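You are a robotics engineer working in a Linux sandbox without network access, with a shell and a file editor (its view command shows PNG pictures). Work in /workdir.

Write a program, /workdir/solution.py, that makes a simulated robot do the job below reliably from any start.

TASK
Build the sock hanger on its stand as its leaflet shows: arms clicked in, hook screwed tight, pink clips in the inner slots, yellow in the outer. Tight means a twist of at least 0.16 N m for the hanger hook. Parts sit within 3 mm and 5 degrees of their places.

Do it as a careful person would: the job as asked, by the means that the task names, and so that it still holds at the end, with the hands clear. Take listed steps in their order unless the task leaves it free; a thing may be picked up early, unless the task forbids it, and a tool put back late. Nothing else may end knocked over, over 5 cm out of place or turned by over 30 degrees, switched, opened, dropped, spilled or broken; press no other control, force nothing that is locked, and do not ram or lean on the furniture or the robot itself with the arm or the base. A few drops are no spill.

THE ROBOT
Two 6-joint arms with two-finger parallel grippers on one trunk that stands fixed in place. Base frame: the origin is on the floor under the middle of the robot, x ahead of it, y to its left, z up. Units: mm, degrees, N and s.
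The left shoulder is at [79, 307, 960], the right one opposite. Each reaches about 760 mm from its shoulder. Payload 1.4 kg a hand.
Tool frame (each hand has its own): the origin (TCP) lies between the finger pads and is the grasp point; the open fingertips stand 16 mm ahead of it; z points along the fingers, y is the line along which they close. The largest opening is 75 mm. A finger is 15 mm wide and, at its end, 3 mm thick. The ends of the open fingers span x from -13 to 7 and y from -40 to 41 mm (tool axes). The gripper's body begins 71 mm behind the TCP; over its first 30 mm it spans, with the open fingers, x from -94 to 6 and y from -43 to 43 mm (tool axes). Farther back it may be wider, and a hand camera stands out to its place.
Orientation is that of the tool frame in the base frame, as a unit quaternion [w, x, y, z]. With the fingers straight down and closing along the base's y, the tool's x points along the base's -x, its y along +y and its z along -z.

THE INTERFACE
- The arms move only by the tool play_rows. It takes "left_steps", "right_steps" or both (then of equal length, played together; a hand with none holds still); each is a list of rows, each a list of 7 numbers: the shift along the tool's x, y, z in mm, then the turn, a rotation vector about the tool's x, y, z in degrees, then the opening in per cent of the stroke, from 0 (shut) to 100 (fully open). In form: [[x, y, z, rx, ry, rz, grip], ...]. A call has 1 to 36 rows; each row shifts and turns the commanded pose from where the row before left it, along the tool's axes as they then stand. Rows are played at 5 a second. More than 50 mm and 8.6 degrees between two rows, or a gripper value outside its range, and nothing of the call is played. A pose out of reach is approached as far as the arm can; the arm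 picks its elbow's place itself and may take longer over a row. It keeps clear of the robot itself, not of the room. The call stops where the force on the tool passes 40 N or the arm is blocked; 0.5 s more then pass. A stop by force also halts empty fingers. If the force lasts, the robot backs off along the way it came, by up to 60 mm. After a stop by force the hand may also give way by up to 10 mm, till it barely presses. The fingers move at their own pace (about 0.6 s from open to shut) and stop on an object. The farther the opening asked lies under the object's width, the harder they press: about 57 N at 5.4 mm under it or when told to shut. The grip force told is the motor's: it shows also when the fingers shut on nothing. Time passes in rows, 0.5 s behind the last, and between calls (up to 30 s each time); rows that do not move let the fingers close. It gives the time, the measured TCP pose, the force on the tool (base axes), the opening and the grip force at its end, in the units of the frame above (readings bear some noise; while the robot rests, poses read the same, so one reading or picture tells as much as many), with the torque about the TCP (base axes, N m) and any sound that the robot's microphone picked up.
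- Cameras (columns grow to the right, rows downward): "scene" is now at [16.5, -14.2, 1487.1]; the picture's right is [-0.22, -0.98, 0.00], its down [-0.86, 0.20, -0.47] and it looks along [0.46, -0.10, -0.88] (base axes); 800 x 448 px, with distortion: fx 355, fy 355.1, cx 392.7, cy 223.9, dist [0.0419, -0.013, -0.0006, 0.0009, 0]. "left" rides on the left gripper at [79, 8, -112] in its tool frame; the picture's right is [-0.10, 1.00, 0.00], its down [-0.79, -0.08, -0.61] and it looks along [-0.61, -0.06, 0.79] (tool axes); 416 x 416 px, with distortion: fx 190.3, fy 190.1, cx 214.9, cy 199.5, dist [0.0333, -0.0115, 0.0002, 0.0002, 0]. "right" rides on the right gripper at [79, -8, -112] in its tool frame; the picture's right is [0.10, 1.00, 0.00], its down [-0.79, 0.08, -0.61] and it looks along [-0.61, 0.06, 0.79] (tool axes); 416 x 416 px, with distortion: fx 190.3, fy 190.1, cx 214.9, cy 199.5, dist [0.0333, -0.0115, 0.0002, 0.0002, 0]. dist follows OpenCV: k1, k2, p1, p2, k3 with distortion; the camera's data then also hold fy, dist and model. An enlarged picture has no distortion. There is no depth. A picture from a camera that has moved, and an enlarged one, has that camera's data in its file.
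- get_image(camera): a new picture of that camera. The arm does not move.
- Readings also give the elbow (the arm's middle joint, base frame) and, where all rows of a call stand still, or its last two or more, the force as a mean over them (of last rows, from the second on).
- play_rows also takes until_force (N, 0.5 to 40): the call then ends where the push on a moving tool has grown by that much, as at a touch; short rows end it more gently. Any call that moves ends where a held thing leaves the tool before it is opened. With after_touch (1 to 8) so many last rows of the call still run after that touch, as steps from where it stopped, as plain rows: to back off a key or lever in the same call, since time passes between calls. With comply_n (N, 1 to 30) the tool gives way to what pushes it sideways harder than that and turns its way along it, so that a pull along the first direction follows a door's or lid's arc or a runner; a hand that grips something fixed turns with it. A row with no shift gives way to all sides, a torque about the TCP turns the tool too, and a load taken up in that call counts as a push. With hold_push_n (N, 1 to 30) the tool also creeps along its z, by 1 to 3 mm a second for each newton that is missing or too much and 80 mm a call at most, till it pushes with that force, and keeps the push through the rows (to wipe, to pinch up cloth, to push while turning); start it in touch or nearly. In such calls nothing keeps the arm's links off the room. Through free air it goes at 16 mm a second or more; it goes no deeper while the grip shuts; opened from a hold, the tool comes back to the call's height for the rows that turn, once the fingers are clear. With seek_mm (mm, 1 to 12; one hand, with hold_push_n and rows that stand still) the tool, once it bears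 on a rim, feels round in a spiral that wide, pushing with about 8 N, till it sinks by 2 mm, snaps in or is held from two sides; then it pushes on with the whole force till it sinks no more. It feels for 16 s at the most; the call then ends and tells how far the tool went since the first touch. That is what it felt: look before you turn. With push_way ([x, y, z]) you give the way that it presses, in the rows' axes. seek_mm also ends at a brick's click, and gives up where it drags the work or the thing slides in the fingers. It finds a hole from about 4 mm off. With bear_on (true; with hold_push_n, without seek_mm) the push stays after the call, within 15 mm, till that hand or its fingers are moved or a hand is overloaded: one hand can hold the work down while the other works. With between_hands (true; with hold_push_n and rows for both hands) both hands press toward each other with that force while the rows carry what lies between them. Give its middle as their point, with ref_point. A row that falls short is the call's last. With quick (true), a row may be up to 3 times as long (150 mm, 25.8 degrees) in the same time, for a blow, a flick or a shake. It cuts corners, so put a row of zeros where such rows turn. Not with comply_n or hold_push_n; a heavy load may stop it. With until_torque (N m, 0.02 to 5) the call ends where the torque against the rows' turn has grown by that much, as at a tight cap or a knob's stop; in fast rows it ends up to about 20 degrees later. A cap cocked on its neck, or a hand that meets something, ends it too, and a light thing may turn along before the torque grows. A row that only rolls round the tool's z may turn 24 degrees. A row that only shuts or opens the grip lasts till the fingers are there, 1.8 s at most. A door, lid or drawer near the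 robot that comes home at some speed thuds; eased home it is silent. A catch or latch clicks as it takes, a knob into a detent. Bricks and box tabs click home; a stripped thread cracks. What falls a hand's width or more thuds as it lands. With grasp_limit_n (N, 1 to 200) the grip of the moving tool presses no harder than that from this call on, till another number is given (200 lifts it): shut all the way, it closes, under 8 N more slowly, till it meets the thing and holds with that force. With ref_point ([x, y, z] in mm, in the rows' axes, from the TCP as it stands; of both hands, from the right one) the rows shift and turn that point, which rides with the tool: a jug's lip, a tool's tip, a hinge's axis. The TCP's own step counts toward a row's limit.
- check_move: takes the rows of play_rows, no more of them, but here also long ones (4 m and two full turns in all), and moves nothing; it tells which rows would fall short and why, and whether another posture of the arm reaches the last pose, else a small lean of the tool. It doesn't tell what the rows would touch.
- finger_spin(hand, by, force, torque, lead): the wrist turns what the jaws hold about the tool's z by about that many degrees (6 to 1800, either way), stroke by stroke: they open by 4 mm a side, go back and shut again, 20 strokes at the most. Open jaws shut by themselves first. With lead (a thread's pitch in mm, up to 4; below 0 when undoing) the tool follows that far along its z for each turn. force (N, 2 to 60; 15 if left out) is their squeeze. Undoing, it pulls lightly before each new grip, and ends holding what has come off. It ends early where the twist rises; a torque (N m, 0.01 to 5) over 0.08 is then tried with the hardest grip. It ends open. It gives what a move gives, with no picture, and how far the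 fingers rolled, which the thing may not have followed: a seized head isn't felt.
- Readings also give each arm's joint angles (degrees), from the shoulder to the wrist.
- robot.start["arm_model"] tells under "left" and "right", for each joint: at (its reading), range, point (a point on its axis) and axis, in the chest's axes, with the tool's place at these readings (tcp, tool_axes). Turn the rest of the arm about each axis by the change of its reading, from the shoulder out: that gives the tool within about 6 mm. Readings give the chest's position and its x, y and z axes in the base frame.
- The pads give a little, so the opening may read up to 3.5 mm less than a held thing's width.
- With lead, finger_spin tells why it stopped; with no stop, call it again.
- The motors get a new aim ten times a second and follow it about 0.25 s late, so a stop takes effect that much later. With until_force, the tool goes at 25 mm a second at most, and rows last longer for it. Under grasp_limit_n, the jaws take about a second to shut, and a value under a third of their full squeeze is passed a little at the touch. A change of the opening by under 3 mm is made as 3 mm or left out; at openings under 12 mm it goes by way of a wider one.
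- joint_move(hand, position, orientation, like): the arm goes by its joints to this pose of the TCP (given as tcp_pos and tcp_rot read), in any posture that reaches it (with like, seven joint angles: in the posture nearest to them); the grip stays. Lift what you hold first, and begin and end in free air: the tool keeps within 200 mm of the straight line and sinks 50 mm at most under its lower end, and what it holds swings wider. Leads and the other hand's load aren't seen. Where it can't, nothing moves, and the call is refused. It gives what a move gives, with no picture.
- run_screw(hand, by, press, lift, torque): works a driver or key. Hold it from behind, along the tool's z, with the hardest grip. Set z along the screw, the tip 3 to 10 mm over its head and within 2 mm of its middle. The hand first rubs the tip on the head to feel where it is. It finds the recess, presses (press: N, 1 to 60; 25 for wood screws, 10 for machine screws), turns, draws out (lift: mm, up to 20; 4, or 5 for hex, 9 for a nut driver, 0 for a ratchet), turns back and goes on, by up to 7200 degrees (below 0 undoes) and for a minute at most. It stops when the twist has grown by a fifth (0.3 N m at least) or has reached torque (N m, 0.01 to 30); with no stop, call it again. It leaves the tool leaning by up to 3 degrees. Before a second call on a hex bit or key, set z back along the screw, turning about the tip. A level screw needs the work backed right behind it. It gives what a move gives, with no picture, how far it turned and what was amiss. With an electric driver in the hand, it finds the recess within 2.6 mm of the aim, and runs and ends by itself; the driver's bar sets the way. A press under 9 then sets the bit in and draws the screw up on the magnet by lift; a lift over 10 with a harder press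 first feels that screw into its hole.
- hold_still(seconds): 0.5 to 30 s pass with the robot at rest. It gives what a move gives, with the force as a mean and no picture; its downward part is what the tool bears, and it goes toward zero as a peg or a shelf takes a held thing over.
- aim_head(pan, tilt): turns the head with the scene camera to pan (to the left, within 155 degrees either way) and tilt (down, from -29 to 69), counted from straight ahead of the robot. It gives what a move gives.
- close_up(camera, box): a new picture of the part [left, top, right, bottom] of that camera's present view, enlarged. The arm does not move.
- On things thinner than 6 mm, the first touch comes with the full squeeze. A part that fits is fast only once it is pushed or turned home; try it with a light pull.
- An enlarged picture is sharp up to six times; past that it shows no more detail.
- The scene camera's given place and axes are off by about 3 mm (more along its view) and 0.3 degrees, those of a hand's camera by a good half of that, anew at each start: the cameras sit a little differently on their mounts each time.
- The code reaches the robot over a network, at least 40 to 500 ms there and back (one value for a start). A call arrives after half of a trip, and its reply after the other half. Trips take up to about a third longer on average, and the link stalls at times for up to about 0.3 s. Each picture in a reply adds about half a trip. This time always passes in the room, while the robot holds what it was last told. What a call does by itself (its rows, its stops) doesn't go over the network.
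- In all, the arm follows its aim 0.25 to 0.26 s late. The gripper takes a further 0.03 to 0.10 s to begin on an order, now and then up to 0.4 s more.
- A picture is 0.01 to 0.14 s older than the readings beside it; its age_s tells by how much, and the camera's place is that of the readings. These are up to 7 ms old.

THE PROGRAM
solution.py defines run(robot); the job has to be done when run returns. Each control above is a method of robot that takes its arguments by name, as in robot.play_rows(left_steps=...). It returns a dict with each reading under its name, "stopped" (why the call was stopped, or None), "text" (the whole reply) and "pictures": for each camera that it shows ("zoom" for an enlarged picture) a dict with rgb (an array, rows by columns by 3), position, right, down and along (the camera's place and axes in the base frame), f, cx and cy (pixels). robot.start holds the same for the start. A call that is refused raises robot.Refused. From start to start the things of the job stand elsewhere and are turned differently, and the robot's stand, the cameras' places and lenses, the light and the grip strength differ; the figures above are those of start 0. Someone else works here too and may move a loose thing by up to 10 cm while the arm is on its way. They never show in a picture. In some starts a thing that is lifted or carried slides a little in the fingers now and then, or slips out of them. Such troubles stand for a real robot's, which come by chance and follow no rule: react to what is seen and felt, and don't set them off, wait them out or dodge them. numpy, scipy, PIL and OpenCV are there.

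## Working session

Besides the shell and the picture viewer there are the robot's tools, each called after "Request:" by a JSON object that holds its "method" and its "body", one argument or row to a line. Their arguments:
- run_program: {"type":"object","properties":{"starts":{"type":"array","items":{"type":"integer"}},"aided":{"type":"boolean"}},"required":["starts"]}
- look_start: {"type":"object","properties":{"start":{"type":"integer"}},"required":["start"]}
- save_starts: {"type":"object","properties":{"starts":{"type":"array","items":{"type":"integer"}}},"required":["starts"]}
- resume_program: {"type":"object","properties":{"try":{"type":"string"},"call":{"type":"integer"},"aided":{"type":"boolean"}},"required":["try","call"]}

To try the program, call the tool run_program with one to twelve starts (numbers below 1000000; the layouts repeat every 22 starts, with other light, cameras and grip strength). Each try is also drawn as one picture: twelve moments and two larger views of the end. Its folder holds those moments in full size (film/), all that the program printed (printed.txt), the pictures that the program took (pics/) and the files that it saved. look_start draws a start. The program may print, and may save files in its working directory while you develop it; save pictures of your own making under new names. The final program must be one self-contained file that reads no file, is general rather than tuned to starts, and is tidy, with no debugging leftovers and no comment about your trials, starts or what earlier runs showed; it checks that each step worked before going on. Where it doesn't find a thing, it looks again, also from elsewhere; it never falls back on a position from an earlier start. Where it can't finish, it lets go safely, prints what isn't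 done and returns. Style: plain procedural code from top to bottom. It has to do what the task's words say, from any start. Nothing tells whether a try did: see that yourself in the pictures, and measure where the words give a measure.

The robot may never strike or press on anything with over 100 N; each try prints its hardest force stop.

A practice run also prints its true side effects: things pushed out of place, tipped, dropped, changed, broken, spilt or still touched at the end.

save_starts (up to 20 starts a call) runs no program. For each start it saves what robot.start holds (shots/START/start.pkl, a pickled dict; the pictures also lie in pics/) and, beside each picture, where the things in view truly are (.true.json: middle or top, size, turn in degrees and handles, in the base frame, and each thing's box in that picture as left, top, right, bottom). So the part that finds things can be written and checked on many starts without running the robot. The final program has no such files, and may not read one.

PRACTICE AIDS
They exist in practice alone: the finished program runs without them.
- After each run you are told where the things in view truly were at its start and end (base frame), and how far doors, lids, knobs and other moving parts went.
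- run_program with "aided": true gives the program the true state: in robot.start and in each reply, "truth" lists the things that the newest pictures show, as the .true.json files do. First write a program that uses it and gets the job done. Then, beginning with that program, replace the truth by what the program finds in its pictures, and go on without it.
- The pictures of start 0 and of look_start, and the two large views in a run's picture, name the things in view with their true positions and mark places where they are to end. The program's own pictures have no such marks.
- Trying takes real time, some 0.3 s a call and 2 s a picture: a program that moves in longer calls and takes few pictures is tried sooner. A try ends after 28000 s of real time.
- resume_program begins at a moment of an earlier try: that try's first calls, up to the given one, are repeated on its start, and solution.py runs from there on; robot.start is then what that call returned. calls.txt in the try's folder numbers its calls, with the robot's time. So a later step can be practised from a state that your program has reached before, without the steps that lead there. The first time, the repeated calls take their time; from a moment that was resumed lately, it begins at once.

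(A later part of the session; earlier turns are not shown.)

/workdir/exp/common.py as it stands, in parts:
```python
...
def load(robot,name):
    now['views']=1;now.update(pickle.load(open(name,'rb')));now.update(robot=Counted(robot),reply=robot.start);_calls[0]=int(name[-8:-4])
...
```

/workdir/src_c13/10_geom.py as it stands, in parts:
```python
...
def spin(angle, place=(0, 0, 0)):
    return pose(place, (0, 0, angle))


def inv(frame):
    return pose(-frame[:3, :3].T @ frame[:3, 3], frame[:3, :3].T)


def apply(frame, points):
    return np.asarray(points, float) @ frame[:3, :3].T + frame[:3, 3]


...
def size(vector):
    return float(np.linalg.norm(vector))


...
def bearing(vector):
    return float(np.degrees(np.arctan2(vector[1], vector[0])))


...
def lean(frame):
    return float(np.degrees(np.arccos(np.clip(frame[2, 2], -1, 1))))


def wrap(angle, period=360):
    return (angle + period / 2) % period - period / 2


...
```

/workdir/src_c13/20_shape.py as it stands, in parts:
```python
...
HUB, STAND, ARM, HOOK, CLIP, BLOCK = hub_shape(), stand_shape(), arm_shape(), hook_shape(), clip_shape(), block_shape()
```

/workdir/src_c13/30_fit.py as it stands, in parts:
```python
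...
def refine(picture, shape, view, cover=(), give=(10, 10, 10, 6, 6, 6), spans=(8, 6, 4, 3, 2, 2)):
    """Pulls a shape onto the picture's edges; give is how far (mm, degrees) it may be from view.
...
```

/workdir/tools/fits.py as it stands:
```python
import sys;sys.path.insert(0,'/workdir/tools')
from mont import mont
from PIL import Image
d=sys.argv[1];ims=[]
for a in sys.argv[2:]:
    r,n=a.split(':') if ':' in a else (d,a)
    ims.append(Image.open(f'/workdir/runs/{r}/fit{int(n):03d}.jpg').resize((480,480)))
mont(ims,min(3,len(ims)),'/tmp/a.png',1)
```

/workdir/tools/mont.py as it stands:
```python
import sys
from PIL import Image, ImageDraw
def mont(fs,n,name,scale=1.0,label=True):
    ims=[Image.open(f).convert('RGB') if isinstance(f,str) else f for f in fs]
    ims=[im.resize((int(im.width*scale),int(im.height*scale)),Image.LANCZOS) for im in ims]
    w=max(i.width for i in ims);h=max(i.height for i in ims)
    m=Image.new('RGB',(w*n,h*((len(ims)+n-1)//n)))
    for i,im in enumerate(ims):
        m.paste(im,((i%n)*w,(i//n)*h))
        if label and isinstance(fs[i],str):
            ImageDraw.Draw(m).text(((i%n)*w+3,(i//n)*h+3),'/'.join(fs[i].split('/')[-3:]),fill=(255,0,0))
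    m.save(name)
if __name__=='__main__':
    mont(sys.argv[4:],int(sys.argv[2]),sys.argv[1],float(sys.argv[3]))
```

```bash
cd /workdir; cat exp/tl.py exp/cf.py tools/yw.py tools/lg.sh; grep -n "TRUE" runs/049_start57/log.txt | awk '{print}' | cut -c1-150 | head -80
```

```text
_hung={}
_getattr=Counted.__getattr__
def _note(truth,what):
    if now.get('hub') is None:return
    c=now['hub'][:3,3];arms=[t for t in truth if t['name']=='hanger arm' and abs(t['centre'][2]-810)<3]
    for t in truth:
        if 'clip' in t['name'] and 783<t['centre'][2]<800:
            d=np.array(t['centre'][:2])-c[:2];r=size(d)
            if not 66<r<135:continue
            b=bearing(d);k=int(round((b-bearing(now['hub'][:3,0]))/60))%6
            own=[a for a in arms if abs(wrap(a['yaw']-b))<28]
            if not own:continue
            ref=own[0]['yaw'];p=apply(inv(spin(ref,own[0]['centre'])),t['centre'])+(75.5,-1.5,0)
            v=np.array([wrap(t['yaw']-ref,180),t['tilt'],p[0]-(76 if r<100 else 125),p[1],t['centre'][2]-788])
            if v[4]>1 and abs(v[0])<5:continue
            key=(t['name'][0],k);old=_hung.get(key)
            if old is None or abs(v-old)[0]>2.1 or abs(v-old)[1]>2 or abs(v-old)[2:].max()>1.8:
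                _hung[key]=v;print('   TRUE',key,'#%d'%_calls[0],what,len(arms),v.round(1))
def _ga(s,k):
    g=_getattr(s,k)
    def h(**a):
        r=g(**a)
        if r.get('truth') and k in('close_up','get_image'):_note(r['truth'],a.get('camera'))
        return r
    return h
Counted.__getattr__=_ga
_sight2=sight
def sight(camera,shape,guesses,reach,give,cover=(),focus=None):
    import sys
    f=_sight(camera,shape,guesses,reach,give,cover,focus);_n[0]+=1;who=sys._getframe(1).f_code.co_name
    if 'picture' in f:
        im=draw(f['picture'],shape,f['view'],f['cover'],1.5);cv2.putText(im,f"{_n[0]} {f['share']:.2f} {f['count']}",(5,30),0,1,(0,255,0),2)
        cv2.imwrite(f'fit{_n[0]:03d}.jpg',im[:,:,::-1],[1,80])
        if shape is CLIP:
            pickle.dump(dict(picture={k:v for k,v in f['picture'].items() if k in('rgb','f','cx','cy')},view=f['view'],frame=f['frame'],cover=f['cover'],who=who,camera=camera,give=give,share=f['share'],
                guesses=guesses,reach=reach,truth=[t for t in _truth[0] if 'clip' in t['name'] or 'arm' in t['name']],call=_calls[0]),open(f'cf{_n[0]:03d}.pkl','wb'))
    print('   fit',_n[0],who,camera[0],round(f['share'],2),f['count'],between(guesses[len(guesses)//2 if who=='in_hand' else 0],f['frame']))
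    return f
_truth=[[]];_note2=_note
def _note(truth,what):
    _truth[0]=truth;_note2(truth,what)
import sys,pickle,glob,time;sys.path.insert(0,'/workdir/tools')
from dev import *
T=[-90,-60,-45,-30,-20,-15,-10,-7,-4,-2,0,2,4,7,10,15,20,30,45,60]
print(' '*34,*['%4d'%t for t in T])
for f in sorted(sum([glob.glob(a) for a in sys.argv[1:]],[])):
    d=pickle.load(open(f,'rb'));t0=time.time()
    fits=[refine(d['picture'],CLIP,d['view']@spin(t),d['cover'],(2,2,2,2,2,0.1),(6,4,3,2,2)) for t in T]
    eye=inv(d['view'])[:3,3]-(0,0,-30)
    print(f[5:8],f[-7:-4],d['who'][:7].ljust(7),'az%4d el%3d n%3d'%(wrap(bearing(eye),180),90-np.degrees(np.arccos(eye[2]/size(eye))),fits[10]['count']),*['%4d'%(100*x['share']) for x in fits],round(time.time()-t0,1))
#!/bin/bash
# lg.sh RUN from-call to-call : log between the given planning moments
awk -v a=$2 -v b=${3:-99999} '/^--- call/{c=$3} c>=a&&c<=b' /workdir/runs/$1/log.txt | grep -v '^ *File\|^    [ ~^a-z(]\|^$' | sed 's/  */ /g' | cut -c1-${W:-170}
329:   TRUE ('p', 0) #567 left 6 [2.  0.  1.2 1.  0. ]
346:   TRUE ('p', 3) #590 left 6 [ 63.    2.   -2.9 -30.1   6. ]
350:   TRUE ('p', 3) #596 left 6 [ 63.    1.   -1.4 -19.    4. ]
352:   TRUE ('p', 3) #603 left 6 [61.   1.  -0.7 -0.1  2. ]
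355:   TRUE ('p', 3) #607 left 6 [61.   0.   0.6  0.2  0. ]
365:   TRUE ('p', 3) #619 right 6 [ 50.    1.    2.8 -23.9   5. ]
368:   TRUE ('p', 3) #621 right 6 [ 50.    1.    2.6 -26.1   5. ]
377:   TRUE ('p', 5) #631 right 6 [-12.    2.   -0.3 -26.1   4. ]
381:   TRUE ('p', 5) #635 right 6 [-12.    1.    4.1 -17.1   5. ]
383:   TRUE ('p', 5) #644 right 6 [-14.    1.    1.4   1.5   5. ]
388:   TRUE ('p', 5) #648 right 6 [-13.    1.    1.    0.2   3. ]
391:   TRUE ('p', 5) #652 right 6 [-13.    0.   -0.1  -0.2   0. ]
430:   TRUE ('p', 1) #724 left 6 [0.  0.  0.7 0.4 0. ]
467:   TRUE ('p', 3) #788 right 6 [ 0.   0.  -1.   1.3  0. ]
486:   TRUE ('p', 4) #819 right 6 [ 0.   0.  -0.2  1.5  0. ]
525:   TRUE ('y', 0) #869 left 6 [0.  0.  0.2 1.5 0. ]
543:   TRUE ('y', 1) #904 left 6 [ 0.   0.  -1.   0.4  0. ]
580:   TRUE ('y', 2) #975 right 6 [0.  0.  1.2 0.3 0. ]
598:   TRUE ('y', 3) #1005 right 6 [ 0.   0.  -1.2  1.3  0. ]
616:   TRUE ('y', 4) #1035 right 6 [ 0.   0.  -1.1  1.3  0. ]
```

```bash
cd /workdir; sed -n 336,400p runs/049_start57/log.txt | sed 's/  */ /g' | cut -c1-170; python3 tools/yw.py 'runs/049_start57/cf*' | head -60
```

```text
 fit 166 find l 0.77 316 [ 1.69 -0.38 3.82 1.21 0.51 0.03]
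 fit 167 find l 0.79 321 [ 1.29 1.88 -0.18 -0.25 0.15 0.05]
 fit 168 see_slot l 0.75 383 [-0.64 -0.58 0.13 -1.02 -0.01 3.25]
out 3.5 2.3
 fit 169 see_slot l 0.88 385 [-0.83 -1.98 -0.08 0.78 -0.22 1.45]
out -0.8 2.2
 fit 170 in_hand l 0.78 303 [ 0.39 -0.17 1.66 0.11 0.3 0.01]
 way 174 [921, 953, 1013, 1016, 1021, 990, 954, 955] 8.0
 fit 171 in_hand l 0.76 304 [ 0.07 0.61 0.19 -0.32 -0.12 0.02]
 fit 172 see_slot l 0.92 420 [-2.25 -0.08 0.33 0.56 0.66 2.21]
 TRUE ('p', 3) #590 left 6 [ 63. 2. -2.9 -30.1 6. ]
 fit 173 in_hand l 0.79 304 [ 0.05 0.04 0.06 -0.07 0. 0.02]
 fit 174 see_slot l 0.89 386 [-1. 0.93 -0.33 -0.32 0.35 0.58]
 settle 4 [-0.81 -1.09 -0.44 0.13 0.04 -0.04] 58
 TRUE ('p', 3) #596 left 6 [ 63. 1. -1.4 -19. 4. ]
 fit 175 see_slot l 0.89 341 [-1.01 1.01 -0.09 -0.3 0.36 -0.49]
 TRUE ('p', 3) #603 left 6 [61. 1. -0.7 -0.1 2. ]
 fit 176 see_slot l 0.84 415 [-0.53 1.19 -0.28 -0.13 0.27 -0.02]
short 0.5 6.4
 TRUE ('p', 3) #607 left 6 [61. 0. 0.6 0.2 0. ]
 fit 177 see_slot l 0.9 420 [-3.56 0.29 0.86 0.65 0.49 -2.84]
 fit 178 into_slot l 0.81 252 [-0.41 -0.98 0.18 2.45 -0.16 -0.28]
seat [-0.41 -0.98 0.18 2.45 -0.16 -0.28] -0.8 0.81 3.5
--- call 608 real 979
998.3 pink slot [445. -8. 818.] right -> slot ('pink', 5) 54 40 [0.2, 0.0, 0.0, 0.0, 0.0, 0.1]
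 way 8 [859, 920, 923, 925, 926, 924, 920, 979] 1.0
 way 8 [1008, 931, 913, 914, 914, 913, 912, 891] 1.0
 fit 179 find r 0.89 269 [ 0.96 0.03 1.4 0.7 -0.22 -0.02]
 fit 180 find r 0.89 283 [-0.75 0.07 -0.17 -0.05 -0.06 -0.02]
 TRUE ('p', 3) #619 right 6 [ 50. 1. 2.8 -23.9 5. ]
 fit 181 see_slot r 0.84 343 [-1.1 -0.81 -0.19 -0.6 0.18 3.17]
out 1.1 2.1
 TRUE ('p', 3) #621 right 6 [ 50. 1. 2.6 -26.1 5. ]
 fit 182 see_slot r 0.91 343 [-1.33 -1.34 -0.03 -0.23 0.31 1.33]
out -1.0 2.4
 fit 183 in_hand r 0.53 307 [ 0.74 0.94 -0.11 0.47 -1.7 -0.01]
 fit 184 in_hand r 0.63 307 [ 0.66 0.64 -0.3 0.79 -1.72 -0.05]
 way 121 [916, 953, 950, 949, 951, 956] 8.0
 fit 185 in_hand r 0.63 310 [ 0.25 0.87 0.3 -0.34 -0.05 0.01]
 fit 186 in_hand r 0.66 308 [ 0.05 0.48 0.12 -0.08 -0.19 -0.08]
 fit 187 see_slot r 0.94 336 [ 0.79 2.03 -1.5 0.42 -0.33 -0.21]
 TRUE ('p', 5) #631 right 6 [-12. 2. -0.3 -26.1 4. ]
 fit 188 in_hand r 0.68 265 [-0.27 0.25 0.14 -0.52 -0.2 0. ]
 fit 189 in_hand r 0.74 268 [-0.29 0.34 0.19 -1.25 -0.2 0.11]
 fit 190 see_slot r 0.92 331 [ 0.61 2.19 -0.57 -0.16 -0.1 -1.08]
 TRUE ('p', 5) #635 right 6 [-12. 1. 4.1 -17.1 5. ]
 fit 191 see_slot r 0.95 347 [-0.86 2.43 -0.75 -0.05 -0.1 -1.5 ]
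 TRUE ('p', 5) #644 right 6 [-14. 1. 1.4 1.5 5. ]
 fit 192 see_slot r 0.93 395 [-1.17 3.22 -0.87 -0.16 -0.27 -0.44]
short 1.7 7.3
 fit 193 see_slot r 0.93 391 [-1.24 3.5 -0.97 -0.21 -0.22 -1.52]
short 1.8 8.2
 TRUE ('p', 5) #648 right 6 [-13. 1. 1. 0.2 3. ]
 fit 194 see_slot r 0.91 391 [-0.94 3.33 -0.81 -0.21 -0.22 -1.77]
short 1.7 8.8
 TRUE ('p', 5) #652 right 6 [-13. 0. -0.1 -0.2 0. ]
 fit 195 see_slot r 0.87 397 [-0.56 1.63 0.52 -0.01 -0.12 -2.59]
 fit 196 into_slot r 0.76 290 [-0.24 -1.07 0.08 1.1 -0.66 -3.18]
seat [-0.24 -1.07 0.08 1.1 -0.66 -3.18] -1.1 0.76 4.6
--- call 653 real 1028
1058.8 pink hole [ 442. -184. 799.] left -> slot ('pink', 0) -75 50 [1.7, 1.2, 0.0, 0.0, 0.0]
 way 7 [862, 907, 915, 918, 914, 905, 962] 1.0
 arrival 5.2
 way 10 [1012, 931, 919, 927, 929, 928, 923, 916, 871] 1.0
 fit 197 find l 0.81 314 [14.74 1.1 -0.36 -1.34 11.86 0.17]
                                    -90  -60  -45  -30  -20  -15  -10   -7   -4   -2    0    2    4    7   10   15   20   30   45   60
049 155 find    az  77 el 37 n274   53   60   57   54   56   57   70   70   69   73   80   81   75   68   66   54   61   59   55   53 0.5
049 156 find    az  75 el 28 n280   52   60   58   60   51   66   65   65   67   75   80   78   67   70   66   59   57   58   58   55 0.5
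049 157 in_hand az  77 el 26 n310   41   54   50   44   51   61   66   61   70   76   79   75   64   64   62   51   52   48   43   44 0.3
049 158 in_hand az  77 el 25 n310   41   58   49   46   48   54   68   71   69   82   85   80   68   63   56   47   46   47   48   44 0.3
049 160 in_hand az  77 el 25 n181   46   60   47   51   57   67   72   76   74   87   97   95   67   62   54   49   48   50   51   49 0.5
049 165 into_sl az  78 el 35 n305   30   39   42   33   41   42   51   47   46   48   50   56   57   54   41   31   30   38   28   26 0.5
049 166 find    az  88 el 38 n316   39   45   44   48   46   53   57   63   72   74   79   84   80   77   75   57   52   45   46   45 0.5
049 167 find    az  87 el 34 n321   46   45   43   42   47   52   54   60   70   73   78   84   79   77   69   58   47   46   43   43 0.5
049 170 in_hand az  87 el 30 n303   45   41   46   38   42   53   63   62   74   75   78   82   83   71   60   50   46   43   42   39 0.3
049 171 in_hand az  87 el 30 n304   50   47   51   45   43   54   53   62   66   73   75   84   84   71   70   56   55   44   48   51 0.4
049 173 in_hand az  87 el 30 n304   48   44   41   44   44   55   60   66   67   73   79   77   75   65   60   58   49   43   43   46 0.5
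049 178 into_sl az -88 el 35 n267   50   49   51   49   49   55   71   76   76   83   90   85   83   72   72   70   58   51   50   46 0.4
049 179 find    az  83 el 39 n269   52   54   50   52   60   70   80   79   83   91   90   86   78   74   65   54   54   49   52   52 0.4
049 180 find    az  83 el 33 n283   54   50   46   46   56   68   74   76   82   91   87   86   78   66   66   55   50   48   47   51 0.4
049 183 in_hand az  82 el 31 n308   46   45   43   42   61   77   79   71   61   56   56   52   54   50   43   44   42   42   42   40 0.3
049 184 in_hand az  82 el 30 n307   48   49   47   52   70   81   84   80   72   65   63   65   61   58   55   47   44   46   54   46 0.3
049 185 in_hand az  82 el 31 n311   49   45   49   44   60   69   82   71   65   60   60   61   61   52   46   46   42   45   47   44 0.3
049 186 in_hand az  82 el 30 n308   48   48   54   47   68   75   84   77   66   62   64   65   62   57   52   51   44   45   49   51 0.3
049 188 in_hand az  82 el 31 n265   47   47   43   45   54   69   85   70   68   63   65   64   57   53   49   45   43   46   48   43 0.4
049 189 in_hand az  82 el 32 n267   47   52   52   48   68   78   87   73   73   71   73   71   66   57   53   53   50   53   55   51 0.5
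049 196 into_sl az  87 el 38 n304   52   53   53   53   66   76   90   90   78   78   73   67   65   63   63   48   48   52   51   52 0.5
049 197 find    az  67 el 33 n313   52   70   65   64   67   64   67   72   69   73   79   80   73   70   63   65   65   56   60   59 0.6
049 198 find    az  65 el 25 n308   49   65   63   56   57   61   64   61   65   71   79   78   69   63   67   63   64   56   54   57 0.6
049 199 in_hand az  67 el 20 n330   40   56   58   45   49   48   61   59   64   65   77   80   69   60   57   55   53   53   44   47 0.4
049 200 in_hand az  67 el 19 n330   40   54   52   42   43   49   55   56   62   69   82   81   61   54   50   48   52   50   37   43 0.3
049 202 in_hand az  67 el 19 n208   41   57   54   37   47   51   49   48   71   81   93   87   68   51   52   50   55   52   35   33 0.4
049 207 into_sl az  67 el 25 n368   38   62   54   44   54   52   50   57   64   79   80   83   69   49   51   53   55   51   41   42 0.4
049 208 find    az  41 el 33 n295   57   61   58   55   60   61   62   63   66   73   83   83   77   69   60   59   60   54   54   50 0.6
049 209 find    az  40 el 24 n295   54   55   51   55   57   57   57   60   66   75   82   81   78   68   58   54   63   57   56   48 0.5
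049 210 in_hand az  41 el 22 n321   49   46   38   47   50   55   56   61   63   66   83   82   68   50   43   43   43   36   36   30 0.5
049 211 in_hand az  41 el 21 n322   47   45   42   46   50   53   59   61   62   68   78   80   66   56   45   44   44   42   37   29 0.3
049 213 in_hand az  41 el 20 n179   56   51   44   48   56   59   61   65   67   66   86   88   74   56   45   49   46   46   45   34 0.4
049 218 into_sl az  42 el 25 n350   50   50   44   48   51   50   54   56   62   69   81   80   68   50   46   45   45   38   41   30 0.4
049 219 find    az  81 el 47 n210   60   65   61   57   59   57   69   70   73   77   77   78   78   72   70   64   60   60   61   68 0.5
049 220 find    az  83 el 41 n146   78   81   71   68   71   73   77   76   81   85   86   85   82   78   77   74   68   70   72   74 0.6
049 221 in_hand az  83 el 41 n291   47   44   40   38   43   48   61   68   71   79   81   77   76   68   56   52   43   47   43   43 0.3
049 222 in_hand az  83 el 41 n291   45   48   44   38   45   50   58   62   74   82   83   71   71   68   55   50   42   43   44   45 0.3
049 224 in_hand az  83 el 40 n137   67   55   53   60   68   72   80   83   84   88   90   84   79   80   66   58   55   50   57   56 0.4
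049 229 into_sl az  83 el 44 n289   49   53   50   48   54   55   67   71   82   89   90   83   77   74   66   55   50   52   46   51 0.4
049 230 find    az -22 el 48 n299   46   50   46   59   56   58   62   75   74   88   92   81   71   62   56   57   57   50   54   50 0.5
049 231 find    az -22 el 44 n296   45   48   45   58   57   57   61   69   71   91   93   76   72   61   54   52   52   48   51   48 0.6
049 232 in_hand az -21 el 39 n331   39   33   40   51   43   50   59   57   62   85   95   79   61   49   43   41   37   33   34   43 0.3
049 233 in_hand az -21 el 39 n332   40   40   45   38   43   46   57   49   57   75   94   88   59   45   43   40   41   36   38   46 0.3
049 235 in_hand az -21 el 39 n332   40   36   44   37   41   47   61   44   59   78   93   81   64   50   47   38   37   34   35   40 0.5
049 240 into_sl az -21 el 44 n220   62   50   56   65   62   65   72   72   65   89   95   87   58   61   60   56   50   55   59   60 0.4
049 241 find    az -66 el 51 n283   47   56   52   56   64   60   59   68   72   80   85   82   72   67   66   56   59   49   58   59 0.6
049 242 find    az -66 el 47 n277   49   56   51   57   60   61   58   68   74   84   84   82   71   66   65   59   62   52   62   64 0.6
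049 243 in_hand az -66 el 42 n330   40   41   36   49   53   53   46   52   70   86   85   76   70   55   49   51   46   38   43   53 0.3
049 244 in_hand az -66 el 42 n330   38   40   35   46   53   50   48   60   68   84   83   79   66   57   47   50   50   39   42   51 0.3
049 246 in_hand az -66 el 42 n330   37   38   35   43   50   49   52   56   70   83   84   78   65   55   47   48   49   33   41   52 0.5
049 251 into_sl az -63 el 47 n308   49   48   42   53   61   57   59   64   73   89   93   87   86   73   58   61   61   46   53   59 0.4
049 252 find    az  75 el 29 n281   54   64   60   60   57   68   65   68   74   75   79   82   75   70   69   58   61   61   61   61 0.3
049 253 find    az  76 el 23 n253   52   60   60   59   52   65   59   60   72   73   77   81   70   68   63   57   52   51   48   57 0.3
049 254 in_hand az  77 el 14 n307   44   54   55   50   58   66   56   60   74   76   79   83   66   67   57   52   50   49   50   46 0.3
049 255 in_hand az  77 el 13 n308   41   53   49   51   53   63   61   66   72   88   87   77   68   62   55   50   50   47   50   46 0.3
049 257 in_hand az  77 el 12 n248   40   59   53   40   51   58   68   70   75   88   89   76   68   61   55   48   43   45   45   42 0.4
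049 262 into_sl az  77 el 19 n298   43   47   43   43   47   56   69   70   67   82   83   82   64   49   47   43   41   40   46   46 0.4
049 263 find    az   7 el 35 n239   52   47   42   45   48   51   50   60   73   86   87   79   71   65   60   67   48   47   48   49 0.3
049 264 find    az   6 el 30 n238   55   46   47   43   49   46   52   56   70   83   89   82   71   65   63   63   48   50   45   50 0.3
```

```bash
cd /workdir; cat > tools/yw2.py <<'E'
import sys,pickle,glob,time;sys.path.insert(0,'/workdir/tools')
from dev import *
T=list(range(-90,-30,6))+list(range(-30,31,2))+list(range(36,90,6))
out=[]
fs=sorted(glob.glob('runs/049_start*/cf*'))[int(sys.argv[1])::2]
for f in fs:
    d=pickle.load(open(f,'rb'))
    if d['share']<0.3: continue
    fits=[refine(d['picture'],CLIP,d['view']@spin(t),d['cover'],(2,2,2,2,2,0.1),(4,3,2,2)) for t in T]
    eye=inv(d['view'])[:3,3]-(0,0,-30)
    mid=apply(d['frame'],(0,0,-30))
    cl=[t for t in d['truth'] if 'clip' in t['name']]
    t=min(cl,key=lambda t:size(np.array(t['centre'])-mid),default=None)
    ty=None if t is None or size(np.array(t['centre'])-mid)>12 else wrap(t['yaw']-bearing(d['frame'][:3,0]),180)
    out.append(dict(f=f,who=d['who'],az=wrap(bearing(eye),180),el=90-np.degrees(np.arccos(eye[2]/size(eye))),ty=ty,lean=lean(d['frame']),T=T,share=[x['share'] for x in fits],count=[x['count'] for x in fits],s0=d['share']))
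pickle.dump(out,open('/tmp/yw%s.pkl'%sys.argv[1],'wb'))
E
ls runs/049_start*/cf* | wc -l; (OMP_NUM_THREADS=1 timeout 3000 python3 tools/yw2.py 0 > /tmp/y0.txt 2>&1 &) ; (OMP_NUM_THREADS=1 timeout 3000 python3 tools/yw2.py 1 > /tmp/y1.txt 2>&1 &); grep -n "TRUE" runs/049_start65/log.txt | cut -c1-150 | head -80
```

```text
944
377:   TRUE ('p', 3) #629 right 6 [ 20.    2.   -2.6 -29.2   5. ]
380:   TRUE ('p', 3) #634 right 6 [ 20.    0.   -1.1 -18.5   4. ]
382:   TRUE ('p', 3) #638 right 6 [19.   0.  -0.1  0.7  4. ]
385:   TRUE ('p', 3) #642 right 6 [20.   0.  -1.6  0.5  0. ]
395:   TRUE ('p', 3) #655 left 6 [ 17.    1.    0.4 -22.9   3. ]
398:   TRUE ('p', 3) #657 left 6 [ 17.    1.   -0.5 -25.9   3. ]
411:   TRUE ('p', 0) #679 left 6 [-2.   0.  -0.7 -0.1  0. ]
444:   TRUE ('p', 2) #720 left 6 [-42.    2.   -2.7 -21.1   6. ]
446:   TRUE ('p', 2) #726 left 6 [-41.    2.   -1.9  -3.2   6. ]
449:   TRUE ('p', 2) #730 left 6 [-41.    0.    0.   -0.2   0. ]
459:   TRUE ('p', 2) #741 right 6 [-36.    1.   -1.1 -14.5   7. ]
462:   TRUE ('p', 2) #743 right 6 [-35.    0.   -1.3 -26.2   6. ]
474:   TRUE ('p', 5) #766 right 6 [-3.   0.  -0.4  0.7  0. ]
491:   TRUE ('p', 0) #791 left 6 [  1.    2.   -2.9 -20.6   1. ]
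493:   TRUE ('p', 5) #797 left 6 [-5.  12.  -0.3  5.2  2. ]
496:   TRUE ('p', 0) #801 left 6 [ 1.   0.  -0.1  0.7  0. ]
497:   TRUE ('p', 5) #801 left 6 [-4.   0.   0.4 -1.1  0. ]
536:   TRUE ('p', 1) #855 right 6 [0.  0.  0.7 0.4 0. ]
554:   TRUE ('p', 2) #886 right 6 [ 1.   0.   0.  -0.2  0. ]
574:   TRUE ('p', 3) #919 right 6 [ 0.   0.  -1.   1.3  0. ]
629:   TRUE ('y', 0) #1001 left 6 [1. 0. 1. 1. 0.]
638:   TRUE ('y', 0) #1011 left 6 [ 5.   2.   0.1 -3.2  6. ]
645:   TRUE ('y', 0) #1016 left 6 [  6.    2.   -2.  -15.8   0. ]
649:   TRUE ('p', 2) #1019 left 2 [ 1.   9.  -1.7 -3.4 -1. ]
653:   TRUE ('p', 0) #1021 left 6 [ 0.   0.  -0.1 -2.9  0. ]
654:   TRUE ('p', 2) #1021 left 6 [ 1.   0.  -0.1 -0.1  0. ]
658:   TRUE ('y', 2) #1026 left 6 [ 37.    3.   -1.8 -27.7   6. ]
661:   TRUE ('y', 2) #1030 left 6 [ 37.    3.   -2.4 -14.3   6. ]
663:   TRUE ('y', 2) #1036 left 6 [33.   2.  -0.6 -7.1  3. ]
666:   TRUE ('y', 2) #1038 left 6 [39.   2.  -2.  -8.5  7. ]
669:   TRUE ('y', 2) #1043 left 6 [ 36.    2.    2.1 -15.5   6. ]
671:   TRUE ('y', 2) #1049 left 6 [37.   2.  -0.5  0.8  6. ]
678:   TRUE ('y', 2) #1057 left 6 [45.   3.  -1.2 -1.   1. ]
680:   TRUE ('y', 2) #1058 left 6 [45.   0.  -0.7  0.3  0. ]
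689:   TRUE ('y', 2) #1069 right 6 [ 45.    0.   -0.5 -23.9   6. ]
692:   TRUE ('y', 2) #1071 right 6 [ 45.    0.   -1.  -27.4   5. ]
743:   TRUE ('y', 5) #1138 right 6 [-1.   0.  -0.7  0.3  0. ]
760:   TRUE ('y', 2) #1158 right 6 [ 39.    1.    0.8 -29.3   4. ]
763:   TRUE ('y', 2) #1162 right 6 [ 38.    1.    0.4 -23.9   5. ]
765:   TRUE ('y', 2) #1168 right 6 [40.   1.  -0.7  0.3  5. ]
768:   TRUE ('y', 2) #1172 right 6 [39.   0.  -0.7 -0.6  0. ]
779:   TRUE ('y', 2) #1188 left 6 [ 40.    1.   -0.3 -19.4   5. ]
782:   TRUE ('y', 2) #1190 left 6 [ 40.    0.   -0.5 -23.9   6. ]
796:   TRUE ('y', 0) #1218 left 6 [0.  0.  0.3 0.7 0. ]
816:   TRUE ('p', 3) #1252 right 6 [-1.   0.   0.1 -0.7  0. ]
834:   TRUE ('y', 5) #1285 right 6 [-1.   0.   1.2  0.3  0. ]
835:   TRUE ('y', 1) #1285 right 6 [ 0.   0.  -0.2  0.2  0. ]
853:   TRUE ('y', 2) #1317 right 6 [ 0.   0.   0.3 -0.1  0. ]
889:   TRUE ('y', 4) #1383 right 6 [ 1.   0.  -1.   0.4  0. ]
```

```bash
cd /workdir; sed -n '476,502p;612,735p' runs/049_start65/log.txt | grep -v '^ *File\|^    [ ~^a-z(]\|^$' | sed 's/  */ /g' | cut -c1-170
```

```text
 fit 238 into_slot r 0.7 196 [-0.68 0.54 -0.08 -5.21 3.06 -0.05]
seat [-0.68 0.54 -0.08 -5.21 3.06 -0.05] -0.6 0.7 7.0
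--- call 767 real 1293
1351.0 pink hole [ 425. -229. 799.] left -> slot ('pink', 0) -68 75 [6.3, 0.3, 0.0, 0.0, 0.0]
 way 7 [862, 905, 910, 911, 908, 902, 982] 5.0
 way 10 [1011, 926, 903, 900, 900, 901, 903, 905, 906] 1.0
 fit 239 find l 0.84 290 [13.17 -3.58 -0.7 1.89 11.78 -0.2 ]
 fit 240 find l 0.86 285 [15.1 -0.87 -1.91 -2.61 12.93 0.26]
 fit 241 in_hand l 0.75 337 [ 0.25 1.23 0.9 -0.16 1.28 0.02]
 way 138 [852, 909, 946, 942, 940, 942, 947, 909] 8.0
 fit 242 in_hand l 0.83 337 [ 0.13 0.39 0.1 -1. -0.03 0.02]
 fit 243 see_slot l 0.9 230 [-1.68 -1.63 0.27 -0.9 0.04 -1.24]
 fit 244 in_hand l 0.84 287 [-0.03 -0.19 -0.08 0.34 -0.2 -0.01]
 fit 245 see_slot l 0.86 375 [-1.04 -1.68 0.79 0.26 0.08 0.37]
 settle 3 [-4.1 2.52 -1.25 -0.19 -0.3 0.38] 15
 TRUE ('p', 0) #791 left 6 [ 1. 2. -2.9 -20.6 1. ]
 fit 246 see_slot l 0.87 374 [-1.22 -1.44 1.3 0.28 0.04 1. ]
 TRUE ('p', 5) #797 left 6 [-5. 12. -0.3 5.2 2. ]
 fit 247 see_slot l 0.89 302 [ 1.02 -3.55 2.13 -0.11 -0.35 0.06]
short -3.1 3.6
 TRUE ('p', 0) #801 left 6 [ 1. 0. -0.1 0.7 0. ]
 TRUE ('p', 5) #801 left 6 [-4. 0. 0.4 -1.1 0. ]
 fit 248 see_slot l 0.85 227 [ 0.37 3.14 1.44 -0.42 -0.14 0.9 ]
 fit 249 into_slot l 0.84 292 [ 0.41 0.74 0.82 -3. 0.55 2.54]
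seat [ 0.41 0.74 0.82 -3. 0.55 2.54] 0.7 0.84 6.3
--- call 802 real 1336
1411.6 pink hole [ 512. -246. 799.] right -> slot ('pink', 1) 6 50 [3.4, 1.0, 0.0, 0.0]
leaflet 43.3 [0. 0. 0.]
block 32.5 [0. 0. 0.]
--- call 967 real 1537
1639.3 yellow hole [ 417. -273. 800.] left -> slot ('yellow', 0) -56 75 [5.8, 0.7, 0.0, 0.0, 0.0, 1.4]
 way 10 [1008, 926, 911, 917, 920, 921, 920, 915, 908, 846] 1.0
 fit 296 find l 0.86 245 [13.56 -4.86 -1.06 2.56 11.61 -0.2 ]
 fit 297 find l 0.83 227 [14.58 1.1 -0.99 -2.79 12.42 0.28]
 fit 298 in_hand l 0.82 269 [-0.31 0.73 -1.15 -0.61 1.65 0.01]
 way 168 [852, 908, 942, 934, 950, 952, 958, 946, 911] 24.0
 fit 299 in_hand l 0.85 267 [ 0.17 0.18 0.01 -0.91 -0.3 -0. ]
 fit 300 see_slot l 0.96 213 [-0.59 -1.48 0.45 -1.05 0.2 -0.1 ]
 settle 3 [-6.81 0.2 -1.35 -0.17 -0.34 0.13] 9
 fit 301 in_hand l 0.79 216 [-0.06 0.53 0.19 -0.22 -0.21 -0. ]
 fit 302 see_slot l 0.92 343 [-0.78 -1.76 0.64 0.02 -0.06 0.08]
 fit 303 see_slot l 0.89 355 [ 1.43 -1.73 2.23 0.39 -0.24 0.33]
 fit 304 see_slot l 0.88 285 [ 0.06 -1.92 2.36 0.26 -0.02 -0.3 ]
short -4.1 4.7
 TRUE ('y', 0) #1001 left 6 [1. 0. 1. 1. 0.]
 fit 305 see_slot l 0.91 233 [-0.36 -0.36 1.77 0.03 0.11 0.61]
 fit 306 into_slot l 0.91 225 [-0.89 -2.96 0.54 2.68 -0.19 0.35]
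seat [-0.89 -2.96 0.54 2.68 -0.19 0.35] -3.0 0.91 5.1
--- call 1002 real 1579
1703.8 yellow slot [697. 4. 819.] left -> slot ('yellow', 2) via -75 75 [5.5, 3.7, 10.7, 3.7, 10.7, 12.2]
 way 1 [861] 1.0
 fit 307 find l 0.88 214 [-0.96 -0.15 1.88 -1.3 -0.08 0.02]
 fit 308 find l 0.84 256 [ 0.21 -0.56 -2.01 -2.15 0.05 0.01]
 TRUE ('y', 0) #1011 left 6 [ 5. 2. 0.1 -3.2 6. ]
 fit 309 see_slot l 0.91 223 [ 0.37 -2.97 0.58 -0.62 0.35 -1.29]
out 21.2 -2.1
 fit 310 see_slot l 0.86 214 [ 1.71 -6.56 -0.42 -0.57 0.28 -2.82]
out 10.2 -6.7
 play#1014 out_of_slot l t 1725.4 [706.02 -21.37 818.03] F [ 0.8 -0.7 -6.2] op 11.5 ['left hand out of reach, approached as far as the arm can: row 2 (row 2: the arm is s
 fit 311 see_slot l 0.11 265 [-6.69 3.38 2.43 0. 0.06 0.59]
 TRUE ('y', 0) #1016 left 6 [ 6. 2. -2. -15.8 0. ]
 fit 312 see_slot l 0.49 166 [-6.13 -3.03 -9.22 -1.01 -0.42 -6.52]
 play#1017 out_of_slot l t 1727.5 [710.8 -25.11 830.16] F [-0.3 0.4 -2.8] op 11.5 ['left hand out of reach, approached as far as the arm can: row 2 (row 2: the arm is str
 play#1018 out_of_slot l t 1729.7 [698.57 -19.5 871.99] F [ 1.1 0.3 -6.3] op 11.5 ['left hand out of reach, approached as far as the arm can: row 7 (row 7: the arm is str
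 TRUE ('p', 2) #1019 left 2 [ 1. 9. -1.7 -3.4 -1. ]
 fit 313 in_hand l 0.72 232 [ 0.08 1.65 0. -0.3 -0.77 -0.01]
 way 1129 [871, 947, 947, 948, 949, 931] 1003.0
 arrival 11.2
 TRUE ('p', 0) #1021 left 6 [ 0. 0. -0.1 -2.9 0. ]
 TRUE ('p', 2) #1021 left 6 [ 1. 0. -0.1 -0.1 0. ]
 fit 314 in_hand l 0.75 265 [ 0.11 0.53 0.14 -1.09 0.33 -0. ]
 fit 315 see_slot l 0.27 437 [ 4.23 2.96 4.7 -0.03 -0.04 -1.24]
 fit 316 see_slot l 0.84 445 [ 0.56 0.06 0.74 0.57 -0.01 7.95]
 TRUE ('y', 2) #1026 left 6 [ 37. 3. -1.8 -27.7 6. ]
 fit 317 in_hand l 0.82 264 [-0.1 0.04 -0.03 0.16 0.03 -0.02]
 fit 318 see_slot l 0.86 251 [-0.05 2.9 0.52 0.54 -0.14 1.29]
 TRUE ('y', 2) #1030 left 6 [ 37. 3. -2.4 -14.3 6. ]
 fit 319 see_slot l 0.91 279 [-1.2 1.27 0.09 0.33 -0.49 0.24]
 TRUE ('y', 2) #1036 left 6 [33. 2. -0.6 -7.1 3. ]
 fit 320 see_slot l 0.84 340 [-0.09 3.25 1.54 0.11 -0.19 3.83]
short 10.8 9.9
 TRUE ('y', 2) #1038 left 6 [39. 2. -2. -8.5 7. ]
 fit 321 in_hand l 0.88 252 [-0.05 0.13 0.05 -0.26 0.25 -0.02]
 fit 322 see_slot l 0.81 298 [-0.62 0.18 1.1 0.03 -0.27 1.15]
 TRUE ('y', 2) #1043 left 6 [ 36. 2. 2.1 -15.5 6. ]
 fit 323 see_slot l 0.85 262 [-1. -0.11 0.69 0.57 -0.15 0.32]
 TRUE ('y', 2) #1049 left 6 [37. 2. -0.5 0.8 6. ]
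 fit 324 see_slot l 0.87 345 [-0.38 3.64 -0.06 0.04 -0.49 0.03]
short 2.8 8.2
 fit 325 see_slot l 0.89 345 [ 0.13 3.43 1.25 0.18 -0.31 -0.22]
short 2.2 9.3
 fit 326 see_slot l 0.91 333 [ 0.17 3.85 0.73 0.15 -0.42 -0.96]
short 2.5 9.9
 TRUE ('y', 2) #1057 left 6 [45. 3. -1.2 -1. 1. ]
 fit 327 see_slot l 0.64 301 [ 3.33 1.53 0.67 -0.91 0.07 -1.12]
 TRUE ('y', 2) #1058 left 6 [45. 0. -0.7 0.3 0. ]
 fit 328 into_slot l 0.85 203 [-0.38 1.05 0.99 -1.59 -0.5 2.3 ]
seat [-0.38 1.05 0.99 -1.59 -0.5 2.3 ] -0.6 0.85 5.4
--- call 1058 real 1658
1775.8 yellow slot [482. -19. 818.] right -> slot ('yellow', 5) 20 55 [3.7, 0.1, 0.0, 0.0, 0.0, 2.5]
 way 8 [858, 915, 906, 919, 913, 914, 921, 938, 1010] 1.0
 way 8 [1009, 929, 921, 919, 901, 906, 869] 1.0
 fit 329 find r 0.72 351 [-0.54 -0.47 0.97 0.41 -0.37 0.05]
 fit 330 find r 0.67 313 [-0.64 -2.35 -1.24 0.21 -0.49 0.05]
 TRUE ('y', 2) #1069 right 6 [ 45. 0. -0.5 -23.9 6. ]
 fit 331 see_slot r 0.85 319 [ 0.76 -0. 0.34 -0.27 0.51 2.99]
out 2.6 2.4
 TRUE ('y', 2) #1071 right 6 [ 45. 0. -1. -27.4 5. ]
 fit 332 see_slot r 0.88 320 [ 1.36 -1.65 0.76 -0.29 0.32 1.63]
out -2.0 3.1
 fit 333 in_hand r 0.69 328 [-0.43 -0.4 0.8 0.69 -0.32 0.05]
 fit 334 in_hand r 0.73 331 [-0.75 -0.63 0.72 0.79 -0.46 0.09]
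 way 126 [915, 955, 998, 1018, 976, 953] 24.0
 fit 335 in_hand r 0.61 331 [-0.52 -0.44 -0. 0.31 -0.55 0.03]
 fit 336 in_hand r 0.71 333 [-0.87 -0.82 -0.21 0.59 -0.56 0.12]
 fit 337 see_slot r 0.88 362 [-0.37 3.08 -1.69 -0.08 -0.44 1.07]
 fit 338 in_hand r 0.67 106 [ 1.17 1.3 0.07 0.96 -0.78 -0. ]
 fit 339 in_hand r 0.8 85 [ 1.23 1.42 -0.32 5.51 -4.44 0.07]
 fit 340 see_slot r 0.84 206 [-0.47 0.88 -0.01 -0.6 -0. -0.42]
 fit 341 see_slot r 0.0 0 [ 0. 0. 0. -0. 0. -0.]
 fit 342 see_slot r 0.0 0 [ 0. 0. 0. -0. 0. -0.]
Setback: the hand's camera does not make out an arm's slot
 way 162 [840, 882, 936, 968, 953, 927, 888, 833, 806, 782] 22.0
 way 17 [783, 863, 906, 909, 910, 910, 907, 923, 1010] 2.0
 check ('arm', 1) 0.92 382 [-0.5 0.05 0.34 -0.38 0.26 -1.3 ]
 check ('arm', 5) 0.82 433 [-0.08 0.42 -0.48 0.24 0.2 -0.08]
 check ('arm', 3) 0.89 485 [-1.06 -0.01 0.27 0.25 0.02 0.16]
 check ('arm', 0) 0.87 432 [-0.01 -0.28 -0.09 -0.03 0.31 -0.14]
 check ('arm', 4) 0.85 480 [-0.45 0.5 -0.06 0.01 0.15 0.11]
 check ('arm', 2) 0.96 424 [-0.85 -0.52 0.6 -0.28 -0.06 0.39]
 check ('hook', 0) 0.86 314 [-0.66 -0.05 0.14 0. -0.57 -0.07]
 check ('pink', 5) 0.83 161 [ 0.59 -0.27 0.22 0.01 0.09 1.02]
 check ('pink', 0) 0.81 253 [ 0.36 2.19 0.8 -0.07 -0.34 0.68]
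 check ('pink', 1) 0.9 263 [-0.44 0.94 0.98 -0.85 0.06 -1.15]
 check ('pink', 2) 0.82 212 [ 1.27 0.91 1.02 -0.14 0.49 2.31]
 check ('pink', 3) 0.94 278 [-1.2 0.54 0.98 -0.45 -0.68 0.33]
 check ('pink', 4) 0.89 263 [ 0.05 0.65 0.86 -0.86 0.07 -0.55]
 leaflet 0.92 751 [-3.42 0.08 -1.93 0. -0. -0.15]
 lying scene block [485 154] 0.43 0.9 [ 528. -272. 718.] [ 0. -0.01 1. ]
 lying scene yellow [463 229] 0.46 0.95 [ 355. -136. 727.] [ 0. 1. -0.02]
survey [('yellow', [355.0, -136.0, 727.0], 91)] 5 built 13 twist 4.8
leaflet 41.8 [0. 0. 0.]
block 32.5 [0. 0. 0.]
--- call 1108 real 1728
1857.0 yellow hole [ 555. -254. 798.] right -> slot ('yellow', 5) 40 55 [3.8, 0.7, 0.0, 0.0, 0.0, 6.7]
 way 10 [1013, 929, 906, 903, 903, 906, 869] 1.0
 fit 343 find r 0.84 317 [13.83 -2.2 0.25 -0.29 12.41 0.02]
 fit 344 find r 0.82 285 [13.3 -0.66 -0.98 0.22 12.01 -0.05]
 fit 345 in_hand r 0.83 348 [ 0.12 0.51 -0.58 -1.33 1.16 0.03]
 way 113 [857, 892, 953, 950, 929, 910, 915] 8.0
 fit 346 in_hand r 0.84 348 [ 0.31 0.55 -0.11 -0.69 0.23 -0.02]
```

```bash
cd /workdir; python3 tools/fits.py 049_start65 335 336 337 338 339 340 341 342
```

```text
(no output)
```

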